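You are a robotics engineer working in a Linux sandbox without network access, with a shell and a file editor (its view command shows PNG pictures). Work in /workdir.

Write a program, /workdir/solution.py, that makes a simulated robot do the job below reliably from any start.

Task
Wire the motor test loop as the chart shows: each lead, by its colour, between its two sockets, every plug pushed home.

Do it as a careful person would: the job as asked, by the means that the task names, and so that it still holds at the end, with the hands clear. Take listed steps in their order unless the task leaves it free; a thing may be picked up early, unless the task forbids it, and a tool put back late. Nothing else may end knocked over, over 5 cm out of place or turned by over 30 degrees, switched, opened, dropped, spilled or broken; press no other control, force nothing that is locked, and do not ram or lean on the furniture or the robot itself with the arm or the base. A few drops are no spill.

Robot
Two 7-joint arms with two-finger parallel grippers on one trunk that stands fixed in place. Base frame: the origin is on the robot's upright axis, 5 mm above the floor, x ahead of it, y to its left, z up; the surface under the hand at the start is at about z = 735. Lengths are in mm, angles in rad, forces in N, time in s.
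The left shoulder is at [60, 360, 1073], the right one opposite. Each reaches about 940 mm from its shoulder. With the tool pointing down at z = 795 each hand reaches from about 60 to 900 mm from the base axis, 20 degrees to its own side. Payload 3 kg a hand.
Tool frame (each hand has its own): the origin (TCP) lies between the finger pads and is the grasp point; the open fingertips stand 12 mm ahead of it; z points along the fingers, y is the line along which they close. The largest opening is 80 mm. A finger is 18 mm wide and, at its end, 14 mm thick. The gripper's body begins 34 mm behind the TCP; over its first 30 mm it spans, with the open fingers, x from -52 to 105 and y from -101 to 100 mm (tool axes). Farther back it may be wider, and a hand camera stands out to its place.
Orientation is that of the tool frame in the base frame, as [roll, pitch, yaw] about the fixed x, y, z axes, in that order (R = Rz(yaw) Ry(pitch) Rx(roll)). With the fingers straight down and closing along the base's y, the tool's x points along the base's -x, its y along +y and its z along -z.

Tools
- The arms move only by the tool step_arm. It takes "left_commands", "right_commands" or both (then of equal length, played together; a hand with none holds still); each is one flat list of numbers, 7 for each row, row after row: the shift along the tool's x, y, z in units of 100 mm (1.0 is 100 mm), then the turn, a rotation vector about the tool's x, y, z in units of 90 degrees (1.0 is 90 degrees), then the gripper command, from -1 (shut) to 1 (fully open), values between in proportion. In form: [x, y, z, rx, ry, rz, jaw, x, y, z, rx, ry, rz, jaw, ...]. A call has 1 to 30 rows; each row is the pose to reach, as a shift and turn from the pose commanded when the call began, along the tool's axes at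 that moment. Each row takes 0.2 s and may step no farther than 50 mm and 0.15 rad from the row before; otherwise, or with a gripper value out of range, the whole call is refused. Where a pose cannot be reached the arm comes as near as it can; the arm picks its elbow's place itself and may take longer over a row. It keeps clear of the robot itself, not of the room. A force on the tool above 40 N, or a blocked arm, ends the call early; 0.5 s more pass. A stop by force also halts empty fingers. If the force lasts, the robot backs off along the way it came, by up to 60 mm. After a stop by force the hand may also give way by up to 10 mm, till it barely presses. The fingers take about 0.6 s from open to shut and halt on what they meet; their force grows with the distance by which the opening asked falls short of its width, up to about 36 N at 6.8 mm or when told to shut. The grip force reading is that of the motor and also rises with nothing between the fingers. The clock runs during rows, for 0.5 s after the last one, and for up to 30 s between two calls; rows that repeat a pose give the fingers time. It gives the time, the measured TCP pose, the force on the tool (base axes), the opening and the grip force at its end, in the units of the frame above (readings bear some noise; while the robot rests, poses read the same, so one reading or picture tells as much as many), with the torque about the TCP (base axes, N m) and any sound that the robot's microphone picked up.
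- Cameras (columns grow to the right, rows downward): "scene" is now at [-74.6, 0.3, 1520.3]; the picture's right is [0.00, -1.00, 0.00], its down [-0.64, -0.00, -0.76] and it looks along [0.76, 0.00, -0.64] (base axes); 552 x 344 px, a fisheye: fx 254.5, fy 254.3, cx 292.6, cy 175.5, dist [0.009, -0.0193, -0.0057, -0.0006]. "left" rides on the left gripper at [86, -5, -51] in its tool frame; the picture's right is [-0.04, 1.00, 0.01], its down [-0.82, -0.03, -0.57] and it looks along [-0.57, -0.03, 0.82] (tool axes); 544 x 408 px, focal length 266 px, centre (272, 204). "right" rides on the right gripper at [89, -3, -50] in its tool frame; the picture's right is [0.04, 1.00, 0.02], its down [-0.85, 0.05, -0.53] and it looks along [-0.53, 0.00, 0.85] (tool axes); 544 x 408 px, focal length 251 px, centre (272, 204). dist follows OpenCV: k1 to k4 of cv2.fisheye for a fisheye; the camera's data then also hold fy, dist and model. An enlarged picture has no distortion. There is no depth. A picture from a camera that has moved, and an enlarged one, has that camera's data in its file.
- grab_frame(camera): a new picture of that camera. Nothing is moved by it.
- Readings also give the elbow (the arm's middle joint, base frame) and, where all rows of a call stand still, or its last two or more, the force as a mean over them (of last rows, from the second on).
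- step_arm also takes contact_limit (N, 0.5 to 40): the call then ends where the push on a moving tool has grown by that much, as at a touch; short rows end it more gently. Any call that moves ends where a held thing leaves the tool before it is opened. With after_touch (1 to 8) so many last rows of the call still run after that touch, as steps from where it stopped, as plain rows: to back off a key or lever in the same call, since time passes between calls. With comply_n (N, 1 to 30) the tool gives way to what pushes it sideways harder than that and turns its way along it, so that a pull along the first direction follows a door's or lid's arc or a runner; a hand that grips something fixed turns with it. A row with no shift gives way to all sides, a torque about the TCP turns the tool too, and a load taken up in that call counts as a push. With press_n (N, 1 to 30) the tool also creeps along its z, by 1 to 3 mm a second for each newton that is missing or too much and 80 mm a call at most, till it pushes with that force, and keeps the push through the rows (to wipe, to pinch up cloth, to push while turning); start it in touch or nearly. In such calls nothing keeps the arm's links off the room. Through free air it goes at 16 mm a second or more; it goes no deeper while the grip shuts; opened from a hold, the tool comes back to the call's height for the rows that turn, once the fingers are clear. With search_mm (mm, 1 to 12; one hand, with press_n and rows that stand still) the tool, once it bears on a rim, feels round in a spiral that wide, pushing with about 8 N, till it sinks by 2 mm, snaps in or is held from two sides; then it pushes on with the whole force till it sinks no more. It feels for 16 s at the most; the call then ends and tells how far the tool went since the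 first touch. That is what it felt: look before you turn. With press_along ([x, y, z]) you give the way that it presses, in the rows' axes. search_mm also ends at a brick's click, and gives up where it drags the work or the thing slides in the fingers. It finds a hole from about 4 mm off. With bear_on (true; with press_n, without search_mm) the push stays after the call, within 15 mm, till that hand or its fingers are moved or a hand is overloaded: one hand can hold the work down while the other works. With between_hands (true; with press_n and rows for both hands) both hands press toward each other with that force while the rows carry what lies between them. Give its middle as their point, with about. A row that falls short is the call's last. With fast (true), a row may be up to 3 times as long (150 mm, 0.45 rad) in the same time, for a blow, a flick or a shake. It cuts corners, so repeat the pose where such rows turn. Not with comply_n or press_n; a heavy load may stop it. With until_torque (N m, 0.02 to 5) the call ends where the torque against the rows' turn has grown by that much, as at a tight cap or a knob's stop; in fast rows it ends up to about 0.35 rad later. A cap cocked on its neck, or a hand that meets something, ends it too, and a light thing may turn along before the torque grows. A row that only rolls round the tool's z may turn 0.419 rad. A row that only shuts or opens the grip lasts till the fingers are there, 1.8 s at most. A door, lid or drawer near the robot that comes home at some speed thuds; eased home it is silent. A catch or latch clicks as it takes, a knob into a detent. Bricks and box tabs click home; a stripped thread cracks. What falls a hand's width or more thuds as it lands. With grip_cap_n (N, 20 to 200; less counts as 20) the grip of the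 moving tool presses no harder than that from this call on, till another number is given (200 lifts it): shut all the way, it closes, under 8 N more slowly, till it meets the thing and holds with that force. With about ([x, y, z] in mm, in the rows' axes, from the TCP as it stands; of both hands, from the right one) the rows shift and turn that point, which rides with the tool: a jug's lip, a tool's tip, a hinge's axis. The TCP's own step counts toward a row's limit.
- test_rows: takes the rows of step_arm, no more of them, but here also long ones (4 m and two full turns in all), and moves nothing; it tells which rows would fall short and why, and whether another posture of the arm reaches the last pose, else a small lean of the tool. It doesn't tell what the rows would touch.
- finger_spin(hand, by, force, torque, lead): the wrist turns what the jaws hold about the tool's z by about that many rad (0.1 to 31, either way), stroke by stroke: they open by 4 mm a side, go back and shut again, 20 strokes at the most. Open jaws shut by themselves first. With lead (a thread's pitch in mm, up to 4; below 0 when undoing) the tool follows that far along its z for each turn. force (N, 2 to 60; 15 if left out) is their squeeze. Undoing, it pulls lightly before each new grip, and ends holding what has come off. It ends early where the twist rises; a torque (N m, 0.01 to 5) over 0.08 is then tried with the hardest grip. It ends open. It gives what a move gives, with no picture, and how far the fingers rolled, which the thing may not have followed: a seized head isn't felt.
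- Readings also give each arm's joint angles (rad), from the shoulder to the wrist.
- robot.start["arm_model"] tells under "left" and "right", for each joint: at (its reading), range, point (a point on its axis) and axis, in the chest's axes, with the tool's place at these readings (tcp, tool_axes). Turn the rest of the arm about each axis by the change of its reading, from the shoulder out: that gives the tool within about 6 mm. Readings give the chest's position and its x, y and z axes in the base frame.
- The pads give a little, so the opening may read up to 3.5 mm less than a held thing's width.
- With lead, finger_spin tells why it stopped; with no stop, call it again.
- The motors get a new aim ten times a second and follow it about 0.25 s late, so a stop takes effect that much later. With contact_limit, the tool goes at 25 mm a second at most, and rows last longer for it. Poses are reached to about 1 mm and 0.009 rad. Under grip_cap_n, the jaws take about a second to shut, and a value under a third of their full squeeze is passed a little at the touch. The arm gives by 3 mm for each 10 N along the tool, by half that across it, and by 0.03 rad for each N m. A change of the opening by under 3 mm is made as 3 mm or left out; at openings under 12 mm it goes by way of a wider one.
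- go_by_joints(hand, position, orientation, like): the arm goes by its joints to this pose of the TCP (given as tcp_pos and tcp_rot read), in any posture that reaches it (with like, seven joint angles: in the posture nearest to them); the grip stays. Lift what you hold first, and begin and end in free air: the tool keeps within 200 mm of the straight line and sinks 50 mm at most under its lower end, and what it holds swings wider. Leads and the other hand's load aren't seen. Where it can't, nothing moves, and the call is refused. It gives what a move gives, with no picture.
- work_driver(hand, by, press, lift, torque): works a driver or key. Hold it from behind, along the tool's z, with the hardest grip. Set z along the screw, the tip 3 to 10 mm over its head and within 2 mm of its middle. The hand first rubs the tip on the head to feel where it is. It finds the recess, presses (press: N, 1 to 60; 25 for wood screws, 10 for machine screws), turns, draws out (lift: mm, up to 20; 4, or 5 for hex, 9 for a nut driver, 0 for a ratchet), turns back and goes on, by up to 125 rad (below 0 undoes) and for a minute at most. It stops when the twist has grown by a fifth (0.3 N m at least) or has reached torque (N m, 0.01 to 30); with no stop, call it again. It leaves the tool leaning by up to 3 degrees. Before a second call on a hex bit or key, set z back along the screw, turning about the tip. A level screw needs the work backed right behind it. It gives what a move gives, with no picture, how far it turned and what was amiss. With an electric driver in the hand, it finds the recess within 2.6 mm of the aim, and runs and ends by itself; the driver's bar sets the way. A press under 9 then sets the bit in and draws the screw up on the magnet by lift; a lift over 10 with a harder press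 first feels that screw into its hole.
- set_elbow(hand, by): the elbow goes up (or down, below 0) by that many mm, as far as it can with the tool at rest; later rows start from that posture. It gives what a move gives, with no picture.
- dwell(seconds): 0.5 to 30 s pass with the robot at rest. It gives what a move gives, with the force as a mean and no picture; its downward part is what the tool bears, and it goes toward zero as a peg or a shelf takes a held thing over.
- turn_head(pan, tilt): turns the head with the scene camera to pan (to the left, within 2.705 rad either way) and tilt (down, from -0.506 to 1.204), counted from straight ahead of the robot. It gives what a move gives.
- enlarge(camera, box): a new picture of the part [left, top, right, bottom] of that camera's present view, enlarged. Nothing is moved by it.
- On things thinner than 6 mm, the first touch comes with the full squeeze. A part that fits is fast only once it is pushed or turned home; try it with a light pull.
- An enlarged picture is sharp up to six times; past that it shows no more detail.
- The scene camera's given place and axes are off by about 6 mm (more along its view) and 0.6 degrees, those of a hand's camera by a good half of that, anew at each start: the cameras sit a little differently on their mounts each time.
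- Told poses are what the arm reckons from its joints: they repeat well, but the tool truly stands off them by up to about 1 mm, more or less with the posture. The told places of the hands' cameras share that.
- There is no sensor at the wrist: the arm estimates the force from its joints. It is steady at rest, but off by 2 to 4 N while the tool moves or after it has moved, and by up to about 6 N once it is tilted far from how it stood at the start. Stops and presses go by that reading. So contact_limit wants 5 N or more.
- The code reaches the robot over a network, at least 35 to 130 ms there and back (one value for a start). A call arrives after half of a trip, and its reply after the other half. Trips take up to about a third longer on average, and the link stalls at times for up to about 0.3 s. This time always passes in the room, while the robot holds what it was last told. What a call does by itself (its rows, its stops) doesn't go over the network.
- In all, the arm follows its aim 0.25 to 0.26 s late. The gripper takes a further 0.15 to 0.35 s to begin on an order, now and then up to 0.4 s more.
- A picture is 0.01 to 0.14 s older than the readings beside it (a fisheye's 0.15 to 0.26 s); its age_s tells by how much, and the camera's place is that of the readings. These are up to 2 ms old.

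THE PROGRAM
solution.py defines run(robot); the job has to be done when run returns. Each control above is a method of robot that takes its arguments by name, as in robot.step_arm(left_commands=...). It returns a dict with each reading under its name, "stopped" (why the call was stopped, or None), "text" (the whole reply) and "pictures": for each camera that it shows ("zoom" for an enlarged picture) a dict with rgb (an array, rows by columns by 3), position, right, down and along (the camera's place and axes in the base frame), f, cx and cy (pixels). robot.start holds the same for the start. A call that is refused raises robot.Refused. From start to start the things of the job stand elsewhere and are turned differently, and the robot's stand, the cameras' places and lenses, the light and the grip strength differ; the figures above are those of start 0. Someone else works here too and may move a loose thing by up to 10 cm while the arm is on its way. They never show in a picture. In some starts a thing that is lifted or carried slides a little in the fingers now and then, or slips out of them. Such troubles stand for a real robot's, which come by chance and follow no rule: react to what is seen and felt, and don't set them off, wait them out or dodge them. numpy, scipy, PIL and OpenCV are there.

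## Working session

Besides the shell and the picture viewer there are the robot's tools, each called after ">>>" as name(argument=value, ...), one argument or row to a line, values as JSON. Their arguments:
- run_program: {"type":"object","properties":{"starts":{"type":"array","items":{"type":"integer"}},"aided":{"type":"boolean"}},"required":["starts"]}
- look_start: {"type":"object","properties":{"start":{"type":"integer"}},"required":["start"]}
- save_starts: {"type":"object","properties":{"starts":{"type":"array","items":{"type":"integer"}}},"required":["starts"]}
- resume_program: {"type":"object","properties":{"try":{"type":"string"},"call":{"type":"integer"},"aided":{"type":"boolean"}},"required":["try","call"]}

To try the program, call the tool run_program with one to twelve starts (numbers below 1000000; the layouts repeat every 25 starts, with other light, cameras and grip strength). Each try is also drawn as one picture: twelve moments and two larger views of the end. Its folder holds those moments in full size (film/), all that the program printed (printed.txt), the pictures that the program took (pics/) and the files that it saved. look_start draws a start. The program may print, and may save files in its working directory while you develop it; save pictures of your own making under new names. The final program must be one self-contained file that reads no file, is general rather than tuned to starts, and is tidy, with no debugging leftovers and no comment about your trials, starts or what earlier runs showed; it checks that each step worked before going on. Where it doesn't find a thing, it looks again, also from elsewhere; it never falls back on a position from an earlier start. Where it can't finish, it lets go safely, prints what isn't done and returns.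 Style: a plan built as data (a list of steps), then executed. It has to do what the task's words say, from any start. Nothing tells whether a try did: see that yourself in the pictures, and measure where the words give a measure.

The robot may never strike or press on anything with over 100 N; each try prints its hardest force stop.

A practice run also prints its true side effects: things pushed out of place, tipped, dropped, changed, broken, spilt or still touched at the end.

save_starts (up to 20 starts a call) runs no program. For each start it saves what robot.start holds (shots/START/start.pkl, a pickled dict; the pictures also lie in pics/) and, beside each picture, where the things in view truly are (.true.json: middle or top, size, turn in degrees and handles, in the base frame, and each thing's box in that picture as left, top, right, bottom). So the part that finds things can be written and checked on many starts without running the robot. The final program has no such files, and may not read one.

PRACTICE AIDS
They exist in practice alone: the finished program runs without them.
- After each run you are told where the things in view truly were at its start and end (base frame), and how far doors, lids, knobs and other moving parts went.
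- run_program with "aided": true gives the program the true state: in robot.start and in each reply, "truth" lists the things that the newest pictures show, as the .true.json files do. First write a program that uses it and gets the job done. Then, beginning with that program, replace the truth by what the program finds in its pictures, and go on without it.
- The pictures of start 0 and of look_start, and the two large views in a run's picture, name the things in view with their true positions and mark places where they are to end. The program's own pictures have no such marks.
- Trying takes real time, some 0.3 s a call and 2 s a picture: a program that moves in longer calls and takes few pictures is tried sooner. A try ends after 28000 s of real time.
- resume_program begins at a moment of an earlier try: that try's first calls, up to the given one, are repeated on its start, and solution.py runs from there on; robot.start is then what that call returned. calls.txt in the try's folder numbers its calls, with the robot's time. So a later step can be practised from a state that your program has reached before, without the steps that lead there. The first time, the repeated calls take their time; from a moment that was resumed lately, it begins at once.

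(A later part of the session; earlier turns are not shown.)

```bash
cd /workdir && wc -l src/* && cat src/a_head.py src/b_view.py
```

```text
   95 src/a_head.py
  197 src/b_view.py
  297 src/c_map.py
  261 src/d_arm.py
  370 src/e_plan.py
  496 src/f_job.py
 1716 total
"""Wire the motor test loop: every lead goes between the two sockets that the chart gives its colour.

Lengths are in mm and angles in rad, in the robot's base frame unless said otherwise.
"""
import heapq
import itertools
import re
from dataclasses import dataclass, field, replace

import cv2
import numpy as np
from scipy import ndimage, optimize, sparse
from scipy.sparse import csgraph
from scipy.spatial.transform import Rotation

UP = np.array([0.0, 0.0, 1.0])
COLOURS = ("red", "yellow", "green", "blue", "black")
BLACK, TABLE, OTHER, UNSEEN = 4, 5, 6, 7  # labels of a map; up to BLACK they are indices of COLOURS

# A plug, measured along its axis from the barrel's front face.
PIN, BARREL, CONE = 14.0, 28.0, 8.0
PLUG_RADIUS, CORD_RADIUS = 5.5, 2.0

# The boxes, whose front faces carry a black and a red socket each.
BOXES = 5
SOCKET_RADIUS, SOCKET_HEIGHT = 10.6, 33.5
BOX_WIDTH, BOX_DEPTH, BOX_HEIGHT, BOX_FITTING_HEIGHT = 102.0, 66.0, 76.0, 116.0
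ROUGH_TABLE_Z = 740.0  # only aims the first pictures


class Setback(Exception):
    """A step did not work."""


@dataclass
class Plug:
    colour: str
    front: np.ndarray  # middle of the barrel's front face
    heading: float  # the way that the pin points
    score: float = 0.0

    def behind(self, distance):
        return self.front - distance * along(self.heading)


def along(heading):
    """Level unit vector(s) for heading(s) about the upright axis."""
    heading = np.asarray(heading, float)
    return np.stack([np.cos(heading), np.sin(heading), np.zeros_like(heading)], -1)


def across(heading):
    """Level unit vector(s) to the left of the heading(s)."""
    return along(np.asarray(heading) + np.pi / 2)


def heading_of(vector):
    return np.arctan2(vector[..., 1], vector[..., 0])


def wrap(angle):
    return (angle + np.pi) % (2 * np.pi) - np.pi


def length(vectors):
    return np.linalg.norm(vectors, axis=-1)


def grid(*axes):
    """All combinations of the given values, one to a row."""
    return np.stack(np.meshgrid(*axes, indexing="ij"), -1).reshape(-1, len(axes)).astype(float)


def blur(image, sigma):
    return cv2.GaussianBlur(np.asarray(image, np.float32), (0, 0), sigma)


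def disc(radius):
    reach = np.arange(-int(radius), int(radius) + 1)
    return (np.hypot(*np.meshgrid(reach, reach)) <= radius).astype(np.uint8)


def grow(mask, radius):
    return cv2.dilate(mask.astype(np.uint8), disc(radius)) > 0


def shrink(mask, radius):
    return cv2.erode(mask.astype(np.uint8), disc(radius)) > 0


def pick_pixels(image, pixels):
    """Values of a one-channel image at (column, row) positions."""
    return ndimage.map_coordinates(image, [pixels[..., 1], pixels[..., 0]], order=1, mode="nearest")


# ---------------------------------------------------------------- pictures

class View:
    """A pinhole picture; shift and turn, in the camera's axes, correct its told place."""

    def __init__(self, picture, shift=(0, 0, 0), turn=(0, 0, 0)):
        axes = np.column_stack([picture[name] for name in ("right", "down", "along")])
        self.picture = picture
        self.rgb = np.asarray(picture["rgb"], np.float32)
        self.logs = np.log(self.rgb + 12)
        self.origin = np.asarray(picture["position"], float) + axes @ np.asarray(shift, float)
        self.axes = axes @ Rotation.from_rotvec(turn).as_matrix()
        self.focal = picture["f"]
        self.centre = np.array([picture["cx"], picture["cy"]]) - 0.5
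        self.size = np.array(self.rgb.shape[1::-1])

    def project(self, points):
        local = (np.asarray(points) - self.origin) @ self.axes
        return self.centre + self.focal * local[..., :2] / np.maximum(local[..., 2:], 1.0)

    def shows(self, points, margin=1):
        pixels = self.project(points)
        return ((pixels >= margin) & (pixels <= self.size - 1 - margin)).all(-1)

    def pixels_per_mm(self, point):
        return self.focal / ((point - self.origin) @ self.axes[:, 2])

    def rays(self, pixels):
        flat = (np.asarray(pixels) - self.centre) / self.focal
        rays = flat @ self.axes[:, :2].T + self.axes[:, 2]
        return rays / length(rays)[..., None]

    def on_plane(self, pixels, point, normal=UP):
        rays = self.rays(pixels)
        return self.origin + rays * ((point - self.origin) @ normal / (rays @ normal))[..., None]

    def resample(self, points):
        """The picture's colours at a two-dimensional array of points."""
        pixels = np.clip(self.project(points), -9, 9999).astype(np.float32)
        return cv2.remap(self.rgb, pixels, None, cv2.INTER_LINEAR, borderMode=cv2.BORDER_REPLICATE)


def meet(origins, points):
    """The point nearest to the sight lines from origins through points, and the widest miss."""
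    rays = np.subtract(points, origins)
    rays /= length(rays)[:, None]
    squash = np.eye(3) - rays[:, :, None] * rays[:, None, :]
    point = np.linalg.solve(squash.sum(0), np.einsum("nij,nj->i", squash, origins))
    return point, length(np.einsum("nij,nj->ni", squash, point - np.asarray(origins))).max()


def spot_contrast(image, radius):
    """How much round spots stand out from what lies to their left, to their right and above."""
    smooth = blur(image, 0.4 * radius)
    gap = int(round(1.7 * radius))
    around = [np.roll(smooth, shift, axis) for shift, axis in ((gap, 1), (-gap, 1), (gap, 0))]
    return smooth - np.max(around, axis=0)


def find_terminals(view, near, radius, pitches, gap):
    """Pixels of a level row of five pairs of a black and a red spot, from the left; else None.

    The row lies about as high and as far off as the point near. pitches bounds the step from
    pair to pair, and gap is the share of that step between the two spots of a pair.
    """
    size = radius * view.pixels_per_mm(near)
    red = spot_contrast(view.logs[..., 0] - view.logs[..., 1], size)
    dark = spot_contrast(-view.logs.max(-1), size)
    spots = []
    for contrast in (dark, red):
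        rows, columns = np.nonzero((contrast == ndimage.maximum_filter(contrast, int(3 * size)))
                                   & (contrast > 0.08))
        best = np.argsort(-contrast[rows, columns])[:150]
        pixels = np.column_stack([columns, rows])[best].astype(float)
        if len(pixels) < BOXES:
            return None
        spots.append((pixels, view.on_plane(pixels, near), contrast[rows, columns][best]))
    best_score, best_row = 0.0, None
    for first, last in itertools.permutations(spots[1][1][:60], 2):
        step = (last - first) / (BOXES - 1)
        pitch = length(step)
        if not pitches[0] < pitch < pitches[1] or step[1] > -0.75 * pitch:
            continue
        row, score, hits = np.zeros((2 * BOXES, 2)), 0.0, 0
        for side, (pixels, points, strength) in enumerate(spots):
            wanted = view.project(first + np.outer(np.arange(BOXES) - gap * (1 - side), step))
            misses = length(wanted[:, None] - pixels)
            nearest, hit = misses.argmin(1), misses.min(1) < 0.8 * size
            row[side::2] = np.where(hit[:, None], pixels[nearest], wanted)
            score += np.minimum(strength[nearest], 0.6)[hit].sum()
            hits += hit.sum()
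        if hits >= 2 * BOXES - 1 and score > best_score:
            best_score, best_row = score, row
    return best_row


def colour_misfits(view, pixels):
    """How far the tint at some pixels is from that of each of the COLOURS."""
    tints = np.array([[1.1, -0.1], [0.15, -1.2], [-0.7, -0.55], [-0.45, 0.6], [0.0, 0.0]])
    red, green, blue = (np.median(pick_pixels(view.logs[..., channel], pixels)) for channel in range(3))
    return length([red - green, blue - green] - tints)


def read_wiring(view, terminals):
    """For each colour, the two terminals of the chart from which its line hangs; else None."""
    spacing = length(terminals[1::2] - terminals[::2]).mean()
    ink = blur(view.logs.min(-1), 0.6)
    slants = grid(np.linspace(-0.5, 0.5, 41), [1.0])
    cost = np.zeros((len(terminals), len(COLOURS)))
    for number, terminal in enumerate(terminals):
        tracks = terminal + slants[:, None] * spacing * np.linspace(0.45, 1.2, 12)[:, None]
        cost[number] = colour_misfits(view, tracks[pick_pixels(ink, tracks[:, 5:]).mean(1).argmin()])
    colour_of = optimize.linear_sum_assignment(np.repeat(cost, 2, axis=1))[1] // 2
    if (colour_of != cost.argmin(1)).sum() > 1:
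        return None
    return {colour: np.flatnonzero(colour_of == i).tolist() for i, colour in enumerate(COLOURS)}


def find_socket(view, guess, heading, is_red, reach):
    """The middle of a socket's disc within reach of guess, by its light rim; else None.

    The sight line to it is exact; its distance is rough.
    """
    angles = np.arange(28) * np.pi / 14
    spokes = np.outer(np.cos(angles), across(heading)) + np.outer(np.sin(angles), UP)
    warmth = view.logs[..., 0] - view.logs[..., 1]
    scale = view.pixels_per_mm(guess)
    centre = guess
    for step, count, stretch in ((1.0, reach, 0.05), (0.3, 5, 0.012), (0.08, 5, 0.004)):
        offsets = grid(*[np.arange(-count, count + 1) * step] * 2, [0])
        tries = view.origin + (centre + offsets - view.origin) * (1 + stretch * np.arange(-3, 4))[:, None, None]
        tries = tries.reshape(-1, 1, 3)
        light = blur(view.logs[..., 1], max(0.6, 0.4 * step * scale))
        gap = max(0.7 * step, 0.8 / scale)
        outside, inside = (pick_pixels(light, view.project(tries + spokes * (SOCKET_RADIUS + side * gap)))
                           for side in (1, -1))
        red = pick_pixels(warmth, view.project(tries + spokes[::4] * 7)).mean(1) > 0.55
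        scores = np.tanh((outside - inside) / 0.4).mean(1) * (red == is_red)
        centre = tries[scores.argmax(), 0]
    whole = view.shows(centre + spokes * (SOCKET_RADIUS + 1)).all()
    return centre if whole and scores.max() > 0.6 else None


# Points on half of a plug's outline: ahead of the barrel's front, aside, and the outward direction.
NOSE_OUTLINE = np.array([(-6, 5.3, 0, 1), (-4.5, 5.3, 0, 1), (-3, 5.3, 0, 1), (-1.5, 5.3, 0, 1), (0, 4.3, 1, 0),
                         (0, 3.2, 1, 0), (5, 2, 0, 1), (11, 2, 0, 1), (PIN, 0.5, 1, 0)])
TAIL_OUTLINE = np.array([(-13, 5.3, 0, 1), (-17, 5.3, 0, 1), (-21, 5.3, 0, 1), (-23.5, 5.3, 0, 1), (-25.5, 5.3, 0, 1),
                         (-27, 4.6, -1, 0), (-29.5, 3.4, 0, 1), (-32, 3.1, 0, 1), (-38, 2, 0, 1)])


def fit_plug(view, expected, outline, reach):
    """The level plug that is seen within reach of the expected one, along its axis; else None."""
    outline = np.vstack([outline, outline * [1, -1, 1, -1]])
    channels = np.moveaxis(blur(np.sqrt(view.rgb), 1.0), -1, 0)
    fits = []
    for heading in expected.heading + np.radians(np.arange(-6, 6.1, 1.5)):
        axes = np.array([along(heading), across(heading)])
        edges, outward = outline[:, :2] @ axes, outline[:, 2:] @ axes
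        sights = expected.front + edges - view.origin
        bulge = np.sqrt(PLUG_RADIUS ** 2 - outline[:, 1] ** 2) * np.abs(sights @ axes[0] / sights[:, 2])
        edges += np.outer(bulge * (outline[:, 0] <= 0) * outline[:, 2], axes[0])
        tries = expected.front + grid(np.arange(-reach, reach, 0.25), np.arange(-3, 3, 0.25)) @ axes
        outside, inside = (view.project(tries[:, None] + edges + side * 0.45 * outward) for side in (1, -1))
        contrast = length(np.stack([pick_pixels(c, outside) - pick_pixels(c, inside) for c in channels], -1))
        scores = np.sqrt(np.minimum(contrast / 6, 1)).mean(1)
        fits.append(Plug(expected.colour, tries[scores.argmax()], heading, scores.max()))
    plug = max(fits, key=lambda fit: fit.score)
    patch = plug.behind(-outline[:4, None, :1]) + np.outer([-3.5, -1.5, 1.5, 3.5], across(plug.heading))
    colour = COLOURS[colour_misfits(view, view.project(patch)).argmin()]
    return plug if plug.score > 0.45 and colour == plug.colour else None


def finger_shift(view, position, rotation, opening):
    """The shift of a hand's camera, in its own axes, that puts the pads where they are seen."""
    dark, light = [], []
    for side in (-1, 1):
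        for z in np.linspace(-3.5, 8.5, 12):
            dark.append([8.8, side * (opening / 2 + 8.45), z])
            light.append([8.8, side * (opening / 2 + 10.45), z])
        for y in side * (opening / 2 + np.linspace(1, 7, 6)):
            dark += [[8.8, y, 8.7], [-8.8, y, -4.0]]
            light += [[8.8, y, 11.2], [-8.8, y, -6.8]]
    edges = position + np.add(dark, light) / 2 @ rotation.T
    outward = np.subtract(light, dark) / 2 @ rotation.T
    brightness = view.logs.mean(-1)
    shift = np.zeros(3)
    for step, count in ((1.0, 12), (0.4, 4), (0.1, 6)):
        smooth = blur(brightness, max(0.8, 0.4 * step * view.pixels_per_mm(position)))
        shifts = shift + grid(*[np.arange(-count, count + 1) * step] * 3)
        moved = edges - (shifts @ view.axes.T)[:, None]
        gap = outward * max(step, 0.25)
        rise = pick_pixels(smooth, view.project(moved + gap)) - pick_pixels(smooth, view.project(moved - gap))
        scores = np.tanh(rise).mean(1)
        shift = shifts[scores.argmax()]
    return shift if scores.max() > 0.3 else None
```

```bash
cd /workdir && cat src/c_map.py src/d_arm.py
```

```text
# ---------------------------------------------------------------- the table and what lies on it

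class Bench:
    """The row of boxes. Its own axes run into the sockets, to the left and up from the table."""

    def __init__(self, sockets):
        self.sockets = np.array(sockets)
        self.heading = heading_of(self.sockets[:2].mean(0) - self.sockets[-2:].mean(0)) - np.pi / 2
        self.axes = np.array([along(self.heading), across(self.heading), UP])
        self.origin = self.sockets.mean(0) - SOCKET_HEIGHT * UP
        self.half_length = length(self.sockets[0] - self.sockets[-1]) / 2
        self.outline = None  # corners of the table top, once it has been seen

    @property
    def table_z(self):
        return self.origin[2]

    def local(self, points):
        return (np.asarray(points) - self.origin) @ self.axes.T

    def world(self, points):
        return self.origin + np.asarray(points, float) @ self.axes

    def at_height(self, points, height):
        return np.asarray(points) * [1, 1, 0] + (self.table_z + height) * UP

    def blocks(self):
        """Low and high corners, in the bench's axes, of the boxes and the fittings on them."""
        blocks = []
        for foot in self.local(self.sockets.reshape(BOXES, 2, 3).mean(1)) * [1, 1, 0]:
            blocks.append((foot + [0, -BOX_WIDTH / 2, 0], foot + [BOX_DEPTH, BOX_WIDTH / 2, BOX_HEIGHT]))
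            blocks.append((foot + [10, -42, BOX_HEIGHT], foot + [BOX_DEPTH - 10, 42, BOX_FITTING_HEIGHT]))
        return blocks

    def hulls(self):
        return [self.world(grid(*zip(low, high))) for low, high in self.blocks()]


@dataclass
class Cord:
    """Points on a lead, its headings there towards a chosen place, and how far along it that is."""
    points: np.ndarray
    headings: np.ndarray
    distances: np.ndarray

    def where(self, mask):
        return Cord(self.points[mask], self.headings[mask], self.distances[mask])


def label_pixels(rgb, usable, surely_table, cell):
    """Labels for a picture from above, and the mask of what looks like the bare table top."""
    smooth = blur(rgb, 0.7)
    logs = np.log(smooth + 12)
    table = np.median(logs[surely_table if surely_table.sum() * cell ** 2 > 3000 else usable], axis=0)
    tint = logs - logs[..., 1:2]
    off_tint = np.abs(tint - (table - table[1])).max(-1)
    off_light = np.abs(logs[..., 1] - table[1])
    plain = shrink(usable & (off_tint < 0.17) & (off_light < 0.6), 1.5)
    for _ in range(2):
        weight = blur(plain, 9 / cell)[..., None] + 0.01
        ground = (blur(logs * plain[..., None], 9 / cell) + 0.01 * table) / weight
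        red, green, blue = np.moveaxis(logs - ground, -1, 0)
        plain &= np.abs(green) < 0.15
    warm, cool = tint[..., 0], tint[..., 2]
    light = (red + green) / 2
    glaring = (smooth[..., 0] > 225) & (light > 0.2) & (green - blue > -0.1)
    greyish = np.abs(warm - cool) < 0.55 * (ground[..., 0] - ground[..., 2])
    tests = {
        "red": (warm > 0.6) & (red - green > 0.3),
        "green": (warm < -0.22) & (red - green < -0.3) & (cool < -0.15),
        "blue": (cool > 0.15) & (cool - warm > 0.3),
        "yellow": (((1.4 * light - blue > 0.3) & (green - blue > 0.08)) | glaring) & (red - green < 0.2),
    }
    apart = ~grow(np.any(list(tests.values()), axis=0), 2.5 / cell)
    dark = (light < -0.9) | ((light < -0.55) & (greyish | (red - blue < -0.15)))
    sheen = (greyish & grow(dark & apart, 3 / cell)) | shrink(grow(dark & apart, 2 / cell), 2 / cell)
    core = ((dark | sheen) & apart) | (light < -1.1)
    tests["black"] = core | (grow(core, 1.5 / cell) & (light < -0.4))
    odd = (np.abs(red - green) > 0.14) | (np.abs(blue - green) > 0.18) | (green > 0.3) | dark
    labels = np.select([~usable, *tests.values(), odd], [UNSEEN, *map(COLOURS.index, tests), OTHER], TABLE)
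    return labels.astype(np.uint8), plain & (off_light < 0.33)


class TableMap:
    """What some views show on the table, as a grid of labels along the base's x and y."""

    def __init__(self, bench, views, corners, cell, height, hulls=()):
        self.bench, self.cell, self.eye = bench, cell, views[0].origin
        self.low = bench.at_height(np.min(corners, axis=0), height)
        shape = tuple((np.ptp(corners, axis=0)[:2] / cell).astype(int) + 1)
        points = self.points(np.indices(shape).transpose(1, 2, 0))
        self.labels = np.full(shape, UNSEEN, np.uint8)
        self.bare = np.zeros(shape, bool)
        self.on_table = self.inside([bench.outline]) if bench.outline is not None else np.ones(shape, bool)
        shadows = [self.seen_at(hull) for hull in bench.hulls() + list(hulls) if hull[:, 2].min() < self.eye[2] - 20]
        free = self.on_table & ~grow(self.inside(shadows), 1.5 / cell)
        before = self.inside([bench.world(grid([-250, 0], [-300, 400], [0]))])
        for view in views:
            usable = free & view.shows(points)
            if usable.sum() * cell ** 2 < 1500:
                continue
            window = ndimage.find_objects(usable.astype(np.uint8))[0]
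            labels, bare = label_pixels(view.resample(points[window]), usable[window], (usable & before)[window], cell)
            self.labels[window] = np.where(self.labels[window] == UNSEEN, labels, self.labels[window])
            self.bare[window] |= bare
        self.drop_shadows(bench.local(points)[..., 0] < -8)
        self.bulky = self.find_bulky() & (np.abs(bench.local(points)[..., 1]) > bench.half_length)
        self.labels[self.bulky] = OTHER
        self.traces, self.distances = {}, {}

    def points(self, indices):
        indices = np.asarray(indices, float)
        return self.low + np.concatenate([indices * self.cell, np.zeros_like(indices[..., :1])], -1)

    def indices(self, points):
        return (np.asarray(points) - self.low)[..., :2] / self.cell

    def at(self, image, points):
        return pick_pixels(image, self.indices(points)[..., ::-1])

    def seen_at(self, points, z=None):
        """Where the sight lines through points meet the level z, by default that of the map."""
        drop = np.maximum(self.eye[2] - points[..., 2:], 15.0)
        return self.eye + (points - self.eye) * (self.eye[2] - (self.low[2] if z is None else z)) / drop

    def inside(self, hulls):
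        mask = np.zeros(self.labels.shape, np.uint8)
        for hull in hulls:
            cv2.fillConvexPoly(mask, cv2.convexHull(np.round(self.indices(hull)[:, ::-1]).astype(np.int32)), 1)
        return mask > 0

    def table_outline(self):
        top = grow(shrink(self.bare, 3 / self.cell), 10 / self.cell)
        parts, _ = ndimage.label(shrink(top, 9 / self.cell))
        cells = np.argwhere(parts == np.bincount(parts.ravel())[1:].argmax() + 1)
        return self.points(cv2.convexHull(cells.astype(np.int32))[:, 0])

    def drop_shadows(self, before_boxes):
        """Dark patches that lie wholly between the boxes or beside other leads are no part of the black lead."""
        black = self.labels == BLACK
        parts, count = ndimage.label(grow(black, 1.5))
        in_the_open = black & before_boxes & ~grow(self.labels < BLACK, 5 / self.cell)
        areas = np.bincount(parts[in_the_open], minlength=count + 1) * self.cell ** 2
        self.labels[black & (areas < 45)[parts]] = OTHER

    def find_bulky(self):
        """Things other than leads: patches that are too broad for a plug and have no cord."""
        cords = np.zeros(self.labels.shape, bool)
        for index in range(len(COLOURS)):
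            mask = self.labels == index
            parts, count = ndimage.label(grow(mask, 1.5 / self.cell))
            spans = [max(s.stop - s.start for s in box) * self.cell for box in ndimage.find_objects(parts)]
            cords |= np.r_[False, np.greater(spans, 62)][parts]
        things = (self.labels != TABLE) & (self.labels != UNSEEN) & ~grow(cords, 2 / self.cell)
        cores = shrink(grow(things, 3 / self.cell), 11.5 / self.cell)
        return grow(cores, 12 / self.cell) & ~cords

    def plugs(self, colour):
        """Loose plugs of a colour, the clearest first: broad stretches in which a cord ends."""
        own = self.labels == COLOURS.index(colour)
        unsure = (grow((self.labels < TABLE) & ~own, 1 / self.cell) | (self.labels == UNSEEN)) & ~own
        present = blur(own + 0.5 * unsure, 0.8 / self.cell)
        absent = 1 - blur(own, 0.8 / self.cell)
        seeds = np.argwhere(blur(own, 3 / self.cell) > 0.72)
        seeds = self.points(seeds[(seeds % max(1, round(2 / self.cell)) == 0).all(1)])
        poses = np.array([[x, y, h] for x, y, _ in seeds for h in np.arange(32) * np.pi / 16]).reshape(-1, 3)
        scores = self.plug_scores(poses, present, absent)
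        found = []
        while len(poses) and scores.max() > 0.45 and len(found) < 6:
            pose = poses[scores.argmax()]
            keep = length(poses[:, :2] - pose[:2]) > 10
            poses, scores = poses[keep], scores[keep]
            for step in (1.0, 0.3):
                tries = pose + grid(*[np.arange(-3, 4) * step] * 3) * [1, 1, 0.05]
                fits = self.plug_scores(tries, present, absent)
                pose = tries[fits >= fits.max() - 0.004].mean(0)
            middle = self.seen_at(np.r_[pose[:2], self.low[2]], self.bench.table_z + PLUG_RADIUS)
            plug = Plug(colour, middle + BARREL / 2 * along(pose[2]), wrap(pose[2]), fits.max())
            if plug.score > 0.55 and all(length(middle - p.behind(BARREL / 2)) > 9 for p in found):
                found.append(plug)
        return sorted(found, key=lambda plug: -plug.score)

    def plug_scores(self, poses, present, absent):
        """How well plugs fit whose barrels have these middles and headings (x, y, heading)."""
        middles = np.column_stack([poses[:, :2], np.full(len(poses), self.low[2])])
        ahead, aside = along(poses[:, 2]), across(poses[:, 2])
        slant = (middles - self.eye) / (self.eye[2] - self.low[2])
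        wide = PLUG_RADIUS * np.hypot(1, (slant * aside).sum(1))
        long = BARREL / 2 + 0.7 * PLUG_RADIUS * np.abs((slant * ahead).sum(1))

        def probe(image, spots):
            """Spots are given in half lengths and half widths of the barrel as it is seen."""
            return self.at(image, middles[:, None] + (ahead * long[:, None])[:, None] * spots[:, :1]
                           + (aside * wide[:, None])[:, None] * spots[:, 1:])

        stations = np.linspace(-0.75, 0.75, 6)
        parts = [
            probe(present, grid(stations, [-0.75, 0.75])).mean(1),
            probe(present, grid([0.9], [-0.5, 0, 0.5])).mean(1),
            probe(present, grid([-1.1, -1.3, -1.5], [0])).mean(1),
            probe(present, grid([-2.5], np.linspace(-1.6, 1.6, 13))).max(1) / 0.8,
            probe(absent, grid(stations, [-1.3, 1.3])).mean(1),
            probe(absent, grid([1.12, 1.25], [-0.7, 0.7])).mean(1),
            probe(absent, grid([2.3], np.linspace(-1, 1, 7))).min(1) * 0.35 + 0.65,
        ]
        return np.prod(np.clip(parts, 0.02, 1), axis=0) ** 0.5

    def barrel_seen(self, colour, point, heading, stations):
        """For each station ahead of a point, whether the colour is as broad there as a barrel."""
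        own = (self.labels == COLOURS.index(colour)).astype(np.float32)
        axis = point + np.outer(stations, along(heading))
        return np.mean([self.at(own, axis + aside * across(heading)) for aside in np.linspace(-5, 5, 11)], axis=0) > 0.62

    def trace(self, colour):
        """Points along a cord, its headings there (either way round), and the links between them.

        Links also span the stretches on which the cord is hidden.
        """
        if colour not in self.traces:
            own = self.labels == COLOURS.index(colour)
            ridge = blur(own, 1.5 / self.cell)
            crest = ridge > np.maximum(0.45, 0.93 * ndimage.maximum_filter(ridge, int(3 / self.cell) | 1))
            cells = np.argwhere(own & crest)
            cells = cells[np.argsort(-blur(own, 2.5 / self.cell)[tuple(cells.T)])]
            cells = cells[np.unique(cells // round(7 / self.cell), axis=0, return_index=True)[1]]
            dx, dy = np.gradient(ridge)
            twice = [blur(part, 3 / self.cell)[tuple(cells.T)] for part in (2 * dx * dy, dx * dx - dy * dy)]
            points = self.points(cells)
            gaps = length(points[:, None] - points)
            between = points[:, None] + (points - points[:, None]) * np.linspace(0.1, 0.9, 9)[:, None, None, None]
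            covered = self.at(self.distances_to(self.labels != TABLE), between).max(0) < 2.5
            links = np.where(gaps < np.where(covered, 220, 22), gaps + 0.2 * np.maximum(gaps - 14, 0), 0)
            self.traces[colour] = points, np.arctan2(*twice) / 2 + np.pi / 2, sparse.csr_matrix(links)
        return self.traces[colour]

    def cord(self, colour, start):
        """The part of a lead that can be followed from the point start."""
        points, headings, links = self.trace(colour)
        if not len(points):
            return Cord(points, headings, np.zeros(0))
        points = self.seen_at(points, self.bench.table_z + CORD_RADIUS)
        gaps = length((points - start)[:, :2])
        distances = csgraph.dijkstra(links, indices=gaps.argmin()) + gaps.min()
        points, headings, distances = (values[np.isfinite(distances)] for values in (points, headings, distances))
        steps, gains = points - points[:, None], distances - distances[:, None]
        near = (length(steps) < 22) & (np.abs(gains) < 30)
        away = (np.einsum("ijk,ik->ij", steps, along(headings)) * gains * near).sum(1) > 0
        return Cord(points, wrap(headings + np.pi * away), distances)

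    def clearances(self, colour):
        """Two images: the distance to the lead of this colour, and to everything else."""
        if colour not in self.distances:
            own = self.labels == COLOURS.index(colour)
            odd = (self.labels == OTHER) | (self.labels == BLACK)
            odd = grow(shrink(odd & ~grow(own, 4 / self.cell), 1.1 / self.cell), 1.1 / self.cell)
            foreign = (odd | ((self.labels < BLACK) & ~own)).astype(np.uint8)
            for other in set(COLOURS) - {colour}:
                points, _, links = self.trace(other)
                solid = ((links > 0).sum(1) - (links > 14).sum(1)).A1 > 0
                for ends in np.transpose(csgraph.minimum_spanning_tree(links[solid][:, solid]).nonzero()):
                    first, last = np.round(self.indices(points[solid][ends])[:, ::-1]).astype(int).tolist()
                    cv2.line(foreign, first, last, 1, round(3 / self.cell))
            foreign[self.labels == UNSEEN] = 0
            self.distances[colour] = self.distances_to(own), self.distances_to(foreign > 0)
        return self.distances[colour]

    def distances_to(self, mask):
        return np.minimum(cv2.distanceTransform((~mask).astype(np.uint8), cv2.DIST_L2, 5) * self.cell, 999)


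class Skyline:
    """The heights above the table that a hand has to clear: boxes, seated plugs, other things."""

    CELL = 2.0
    LOW = np.array([-520.0, -700.0])
    SHAPE = (380, 750)

    def __init__(self, bench, survey, seated):
        self.bench = bench
        cells = self.LOW + np.indices(self.SHAPE).transpose(1, 2, 0) * self.CELL
        floor = bench.world(np.dstack([cells, np.zeros(self.SHAPE)]))
        heights = 38.0 * (survey.at(survey.bulky.astype(np.float32), floor) > 0.5)
        plugs = [(foot + [-BARREL - CONE - 12, -7, 0], foot + [0, 7, PLUG_RADIUS])
                 for foot in bench.local(bench.sockets[list(seated)])]
        for low, high in bench.blocks() + plugs:
            under = ((cells >= low[:2]) & (cells <= high[:2])).all(-1)
            heights[under] = np.maximum(heights[under], high[2])
        self.heights = cv2.dilate(heights, disc(5 / self.CELL))

    def clears(self, points):
        """Whether all points, along the last axis but one, are above what stands there."""
        local = self.bench.local(points)
        cells = np.clip(np.round((local[..., :2] - self.LOW) / self.CELL), 0, np.subtract(self.SHAPE, 1)).astype(int)
        heights = self.heights[cells[..., 0], cells[..., 1]]
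        return ((heights == 0) | (local[..., 2] > heights + 3)).all(-1)


# ---------------------------------------------------------------- the robot

FINGER_TIP, FINGER_HALF_WIDTH, FINGER_THICKNESS = 12.0, 9.0, 14.5
PARK_JOINTS = [-0.19, -0.24, 0.0, 2.31, 0.0, 1.07, -1.76]


def tool_axes(heading, tilt):
    """Tool rotation(s) with the camera towards heading and the fingers tilted that way too."""
    level, tilt = along(heading), np.asarray(tilt, float)[..., None]
    x = np.cos(tilt) * level + np.sin(tilt) * UP
    z = np.sin(tilt) * level - np.cos(tilt) * UP
    return np.stack([x, np.cross(z, x), z], -1)


def finger_drop(tilt):
    """How far the lowest edge of the fingers is below the TCP."""
    return FINGER_TIP * np.cos(tilt) + FINGER_HALF_WIDTH * np.abs(np.sin(tilt))


def finger_hulls(opening):
    """Corner points of the two fingers, in the tool's axes."""
    finger = np.vstack([grid([-9, 9], [0, FINGER_THICKNESS], [FINGER_TIP, -5]), grid([-11, 11], [10, 27], [-24, -35])])
    return [(finger + [0, opening / 2, 0]) * [1, side, 1] for side in (-1, 1)]


@dataclass(frozen=True)
class Pose:
    position: np.ndarray
    heading: float  # not wrapped: it also tells which way round the wrist is turned
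    tilt: float

    @property
    def axes(self):
        return tool_axes(self.heading, self.tilt)

    def shifted(self, by):
        return replace(self, position=self.position + by)

    def at_z(self, z):
        return self.shifted((z - self.position[2]) * UP)

    def leaned(self, by, about):
        """The pose after tilting further about a fixed point."""
        pose = replace(self, tilt=self.tilt + by)
        return replace(pose, position=about + pose.axes @ self.axes.T @ (self.position - about))


def interpolate(poses, step, turn=0.13):
    """The poses after the first, with as many between them as the step and the turn call for."""
    path = []
    for a, b in zip(poses, poses[1:]):
        shift, swing, lean = b.position - a.position, b.heading - a.heading, b.tilt - a.tilt
        count = int(max(length(shift) / step, np.hypot(swing, lean) / turn)) + 1
        path += [Pose(a.position + part * shift, a.heading + part * swing, a.tilt + part * lean)
                 for part in np.arange(1, count + 1) / count]
    return path


def enlarge(robot, camera, size, pixel, zoom, square=False):
    half = (np.full(2, size[0]) if square else np.asarray(size)) / zoom / 2
    middle = np.clip(pixel, half, size - half)
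    return robot.enlarge(camera=camera, box=np.r_[middle - half, middle + half].tolist())["pictures"]["zoom"]


class Head:
    """The scene camera, a fisheye of which only enlarged, undistorted parts are used."""

    def __init__(self, robot):
        self.robot = robot
        self.frame = None
        self.shift, self.turn = np.zeros(3), np.zeros(3)

    def aim(self, pan, tilt):
        self.robot.turn_head(pan=float(pan), tilt=float(tilt))
        self.robot.dwell(seconds=0.5)
        self.frame = self.robot.grab_frame(camera="scene")["pictures"]["scene"]

    def look(self, point, zoom):
        frame = View(self.frame, self.shift, self.turn)
        local = (point - frame.origin) @ frame.axes
        radius = max(length(local[:2]), 1e-6)
        angle = np.arctan2(radius, local[2])
        angle *= 1 + sum(k * angle ** (2 * i + 2) for i, k in enumerate(self.frame.get("dist", ())))
        pixel = frame.centre + frame.focal * angle * local[:2] / radius
        return View(enlarge(self.robot, "scene", frame.size, pixel, zoom, square=True), self.shift, self.turn)

    def register(self, picture, pixels, points):
        """Correct the camera's place so that the points fall on their pixels."""
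        def misfit(guess):
            misses = View(picture, guess[:3], guess[3:]).project(points) - pixels
            return np.r_[misses.ravel() / 0.5, guess[:3] / 6, guess[3:] / 0.01]

        fit = optimize.least_squares(misfit, np.zeros(6), x_scale=[6] * 3 + [0.01] * 3, loss="soft_l1").x
        self.shift, self.turn = fit[:3], fit[3:]


class Arm:
    """One arm with its gripper and camera."""

    def __init__(self, robot, name):
        self.robot, self.name = robot, name
        self.side = 1 if name == "left" else -1
        self.reply = robot.start
        self.shoulder = np.add(robot.start["chest position"], robot.start["arm_model"][name]["point"][0])
        self.park_pose = Pose(self.shoulder + [460, self.side * 90, 10], self.side * np.pi / 2, 0.0)
        self.asked_opening = self.opening
        self.sounds = []
        self.take_measured_as_aim()
        frame = View(robot.start["pictures"][name])
        self.frame = frame
        self.camera_axes = self.axes.T @ frame.axes
        self.camera_place = self.axes.T @ (frame.origin - self.position)
        self.camera_shift = np.zeros(3)

    # Readings

    @property
    def position(self):
        return np.array(self.reply[f"{self.name}_tcp_pos"])

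    @property
    def axes(self):
        return Rotation.from_euler("xyz", self.reply[f"{self.name}_tcp_rot"]).as_matrix()

    @property
    def opening(self):
        return self.reply[f"{self.name}_opening"]

    @property
    def is_shut(self):
        return self.asked_opening == 0

    def last_heard(self, *kinds):
        """The latest of these sounds since the arm's sounds were cleared; else None."""
        return next((sound for sound in reversed(self.sounds) if sound in kinds), None)

    def to_base(self, points):
        return self.position + np.asarray(points) @ self.axes.T

    def to_tool(self, points):
        return (np.asarray(points) - self.position) @ self.axes

    def take_measured_as_aim(self):
        heading = self.wrist_heading(heading_of(self.axes[:, 1]) + np.pi / 2, self.position)
        tilt = np.arctan2(self.axes[:, 2] @ along(heading), -self.axes[2, 2])
        self.aim, self.aim_axes = Pose(self.position, float(heading), float(tilt)), self.axes

    # Reach and shape

    def wrist_heading(self, heading, position):
        """The heading, give or take full turns, that is nearest the middle of the wrist's range."""
        middle = heading_of(position - self.shoulder) + self.side * 1.95
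        return middle + wrap(heading - middle)

    def strain(self, position, heading, tilt):
        """0 for an easy pose, 1 and more where the arm is too stretched or the wrist too twisted."""
        fingers = tool_axes(heading, tilt)[..., 2]
        span = self.shoulder - (position - 210 * fingers)
        axial = (span * fingers).sum(-1)
        stretch = np.hypot(axial, np.sqrt(np.maximum(length(span) ** 2 - axial ** 2, 0)) - 88)
        twist = np.abs(heading - heading_of(position - self.shoulder) - self.side * 1.95)
        return np.maximum(np.maximum((stretch - 640) / 66, (twist - 2.1) / 0.45), 0)

    def shape(self, opening=24):
        """Points on the outside of the hand, in the tool's axes."""
        width = np.linspace(-102, 102, 17)
        camera = self.camera_place + grid([-16, 0, 16], [-16, 0, 16], [-30, 0]) @ self.camera_axes.T
        return np.vstack([*finger_hulls(opening), camera, grid([-20, 0, 20], width, [-34]),
                          grid([-26, 26], width, [-65]), grid([-32, 32], width[::2], [-100]),
                          grid([-53], [-18, 0, 18], [-44, -85])])

    def passes(self, skyline, poses, opening=24):
        """Whether the hand, and a plug in it, stay clear of what stands along this way."""
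        shape = np.vstack([self.shape(opening), [[28, 0, 30]]])
        path = [poses[0]] + interpolate(poses, 12)
        return skyline.clears(np.vstack([pose.position + shape @ pose.axes.T for pose in path]))

    def can_follow(self, poses):
        rows = self.rows(interpolate([self.aim, *poses], 400, 0.9))
        try:
            return "short" not in self.robot.test_rows(**rows)["text"]
        except self.robot.Refused:
            return False

    # Moves

    def rows(self, poses):
        rows = [np.r_[(pose.position - self.aim.position) @ self.aim_axes / 100,
                      Rotation.from_matrix(self.aim_axes.T @ pose.axes).as_rotvec() / (np.pi / 2),
                      np.clip(self.asked_opening / 40 - 1, -1, 1)] for pose in poses]
        return {f"{self.name}_commands": np.concatenate(rows).tolist()}

    def send(self, poses, **options):
        """Play one call's rows; tells whether they ran to their end."""
        self.reply = self.robot.step_arm(**self.rows(poses), **options)
        self.sounds += re.findall("[a-z]+", str(self.reply.get("heard", "")))
        whole = not self.reply["stopped"] and "out of reach" not in self.reply["text"]
        if whole and "press_n" not in options:
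            self.aim, self.aim_axes = poses[-1], poses[-1].axes
        else:
            self.take_measured_as_aim()
        return whole

    def try_move(self, *poses, step=40, opening=None, **options):
        if opening is not None:
            self.asked_opening = opening
        path = interpolate([self.aim, *poses], step)
        return all(self.send(path[i:i + 22], **options) for i in range(0, len(path), 22))

    def move(self, *poses, **options):
        if not self.try_move(*poses, **options):
            raise Setback(f"the {self.name} arm did not get there ({self.reply['stopped'] or 'out of reach'})")

    def set_opening(self, opening):
        self.try_move(self.aim, opening=opening)

    def press(self, direction, force, rows, to=None, **options):
        """Push along a direction for some rows, in the first of which the hand may go to another pose."""
        poses = interpolate([self.aim, to or self.aim], 0.5)
        poses += poses[-1:] * (rows - len(poses))
        self.send(poses, press_n=force, press_along=(direction @ self.aim_axes).tolist(), **options)

    def park(self, clear_z):
        """Go up to clear_z, then out of the scene camera's way, and into the usual posture."""
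        if self.aim is self.park_pose:
            return
        for _ in range(3):
            if (self.try_move(self.aim.at_z(max(clear_z, self.aim.position[2])))
                    and self.try_move(self.park_pose, step=48)):
                break
        else:
            if self.position[2] < clear_z - 30:
                raise Setback(f"the {self.name} arm cannot get clear")
        try:
            self.reply = self.robot.go_by_joints(
                hand=self.name, position=self.park_pose.position.tolist(), like=PARK_JOINTS,
                orientation=Rotation.from_matrix(self.park_pose.axes).as_euler("xyz").tolist())
        except self.robot.Refused:
            pass
        self.take_measured_as_aim()
        if length(self.position - self.park_pose.position) < 3:
            self.aim, self.aim_axes = self.park_pose, self.park_pose.axes

    # Camera

    def look(self, point=None, zoom=1):
        if point is None:
            return View(self.robot.grab_frame(camera=self.name)["pictures"][self.name], self.camera_shift)
        local = (self.to_tool(point) - self.camera_place) @ self.camera_axes - self.camera_shift
        pixel = self.frame.centre + self.frame.focal * local[:2] / local[2]
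        return View(enlarge(self.robot, self.name, self.frame.size, pixel, zoom), self.camera_shift)

    def calibrate_camera(self):
        """Correct the camera's place by where it sees the fingers; tells whether that worked."""
        view = View(self.look(self.to_base([5, 0, 3]), 2.1).picture)
        shift = finger_shift(view, self.position, self.axes, self.opening)
        if shift is not None:
            self.camera_shift = shift
        return shift is not None
```

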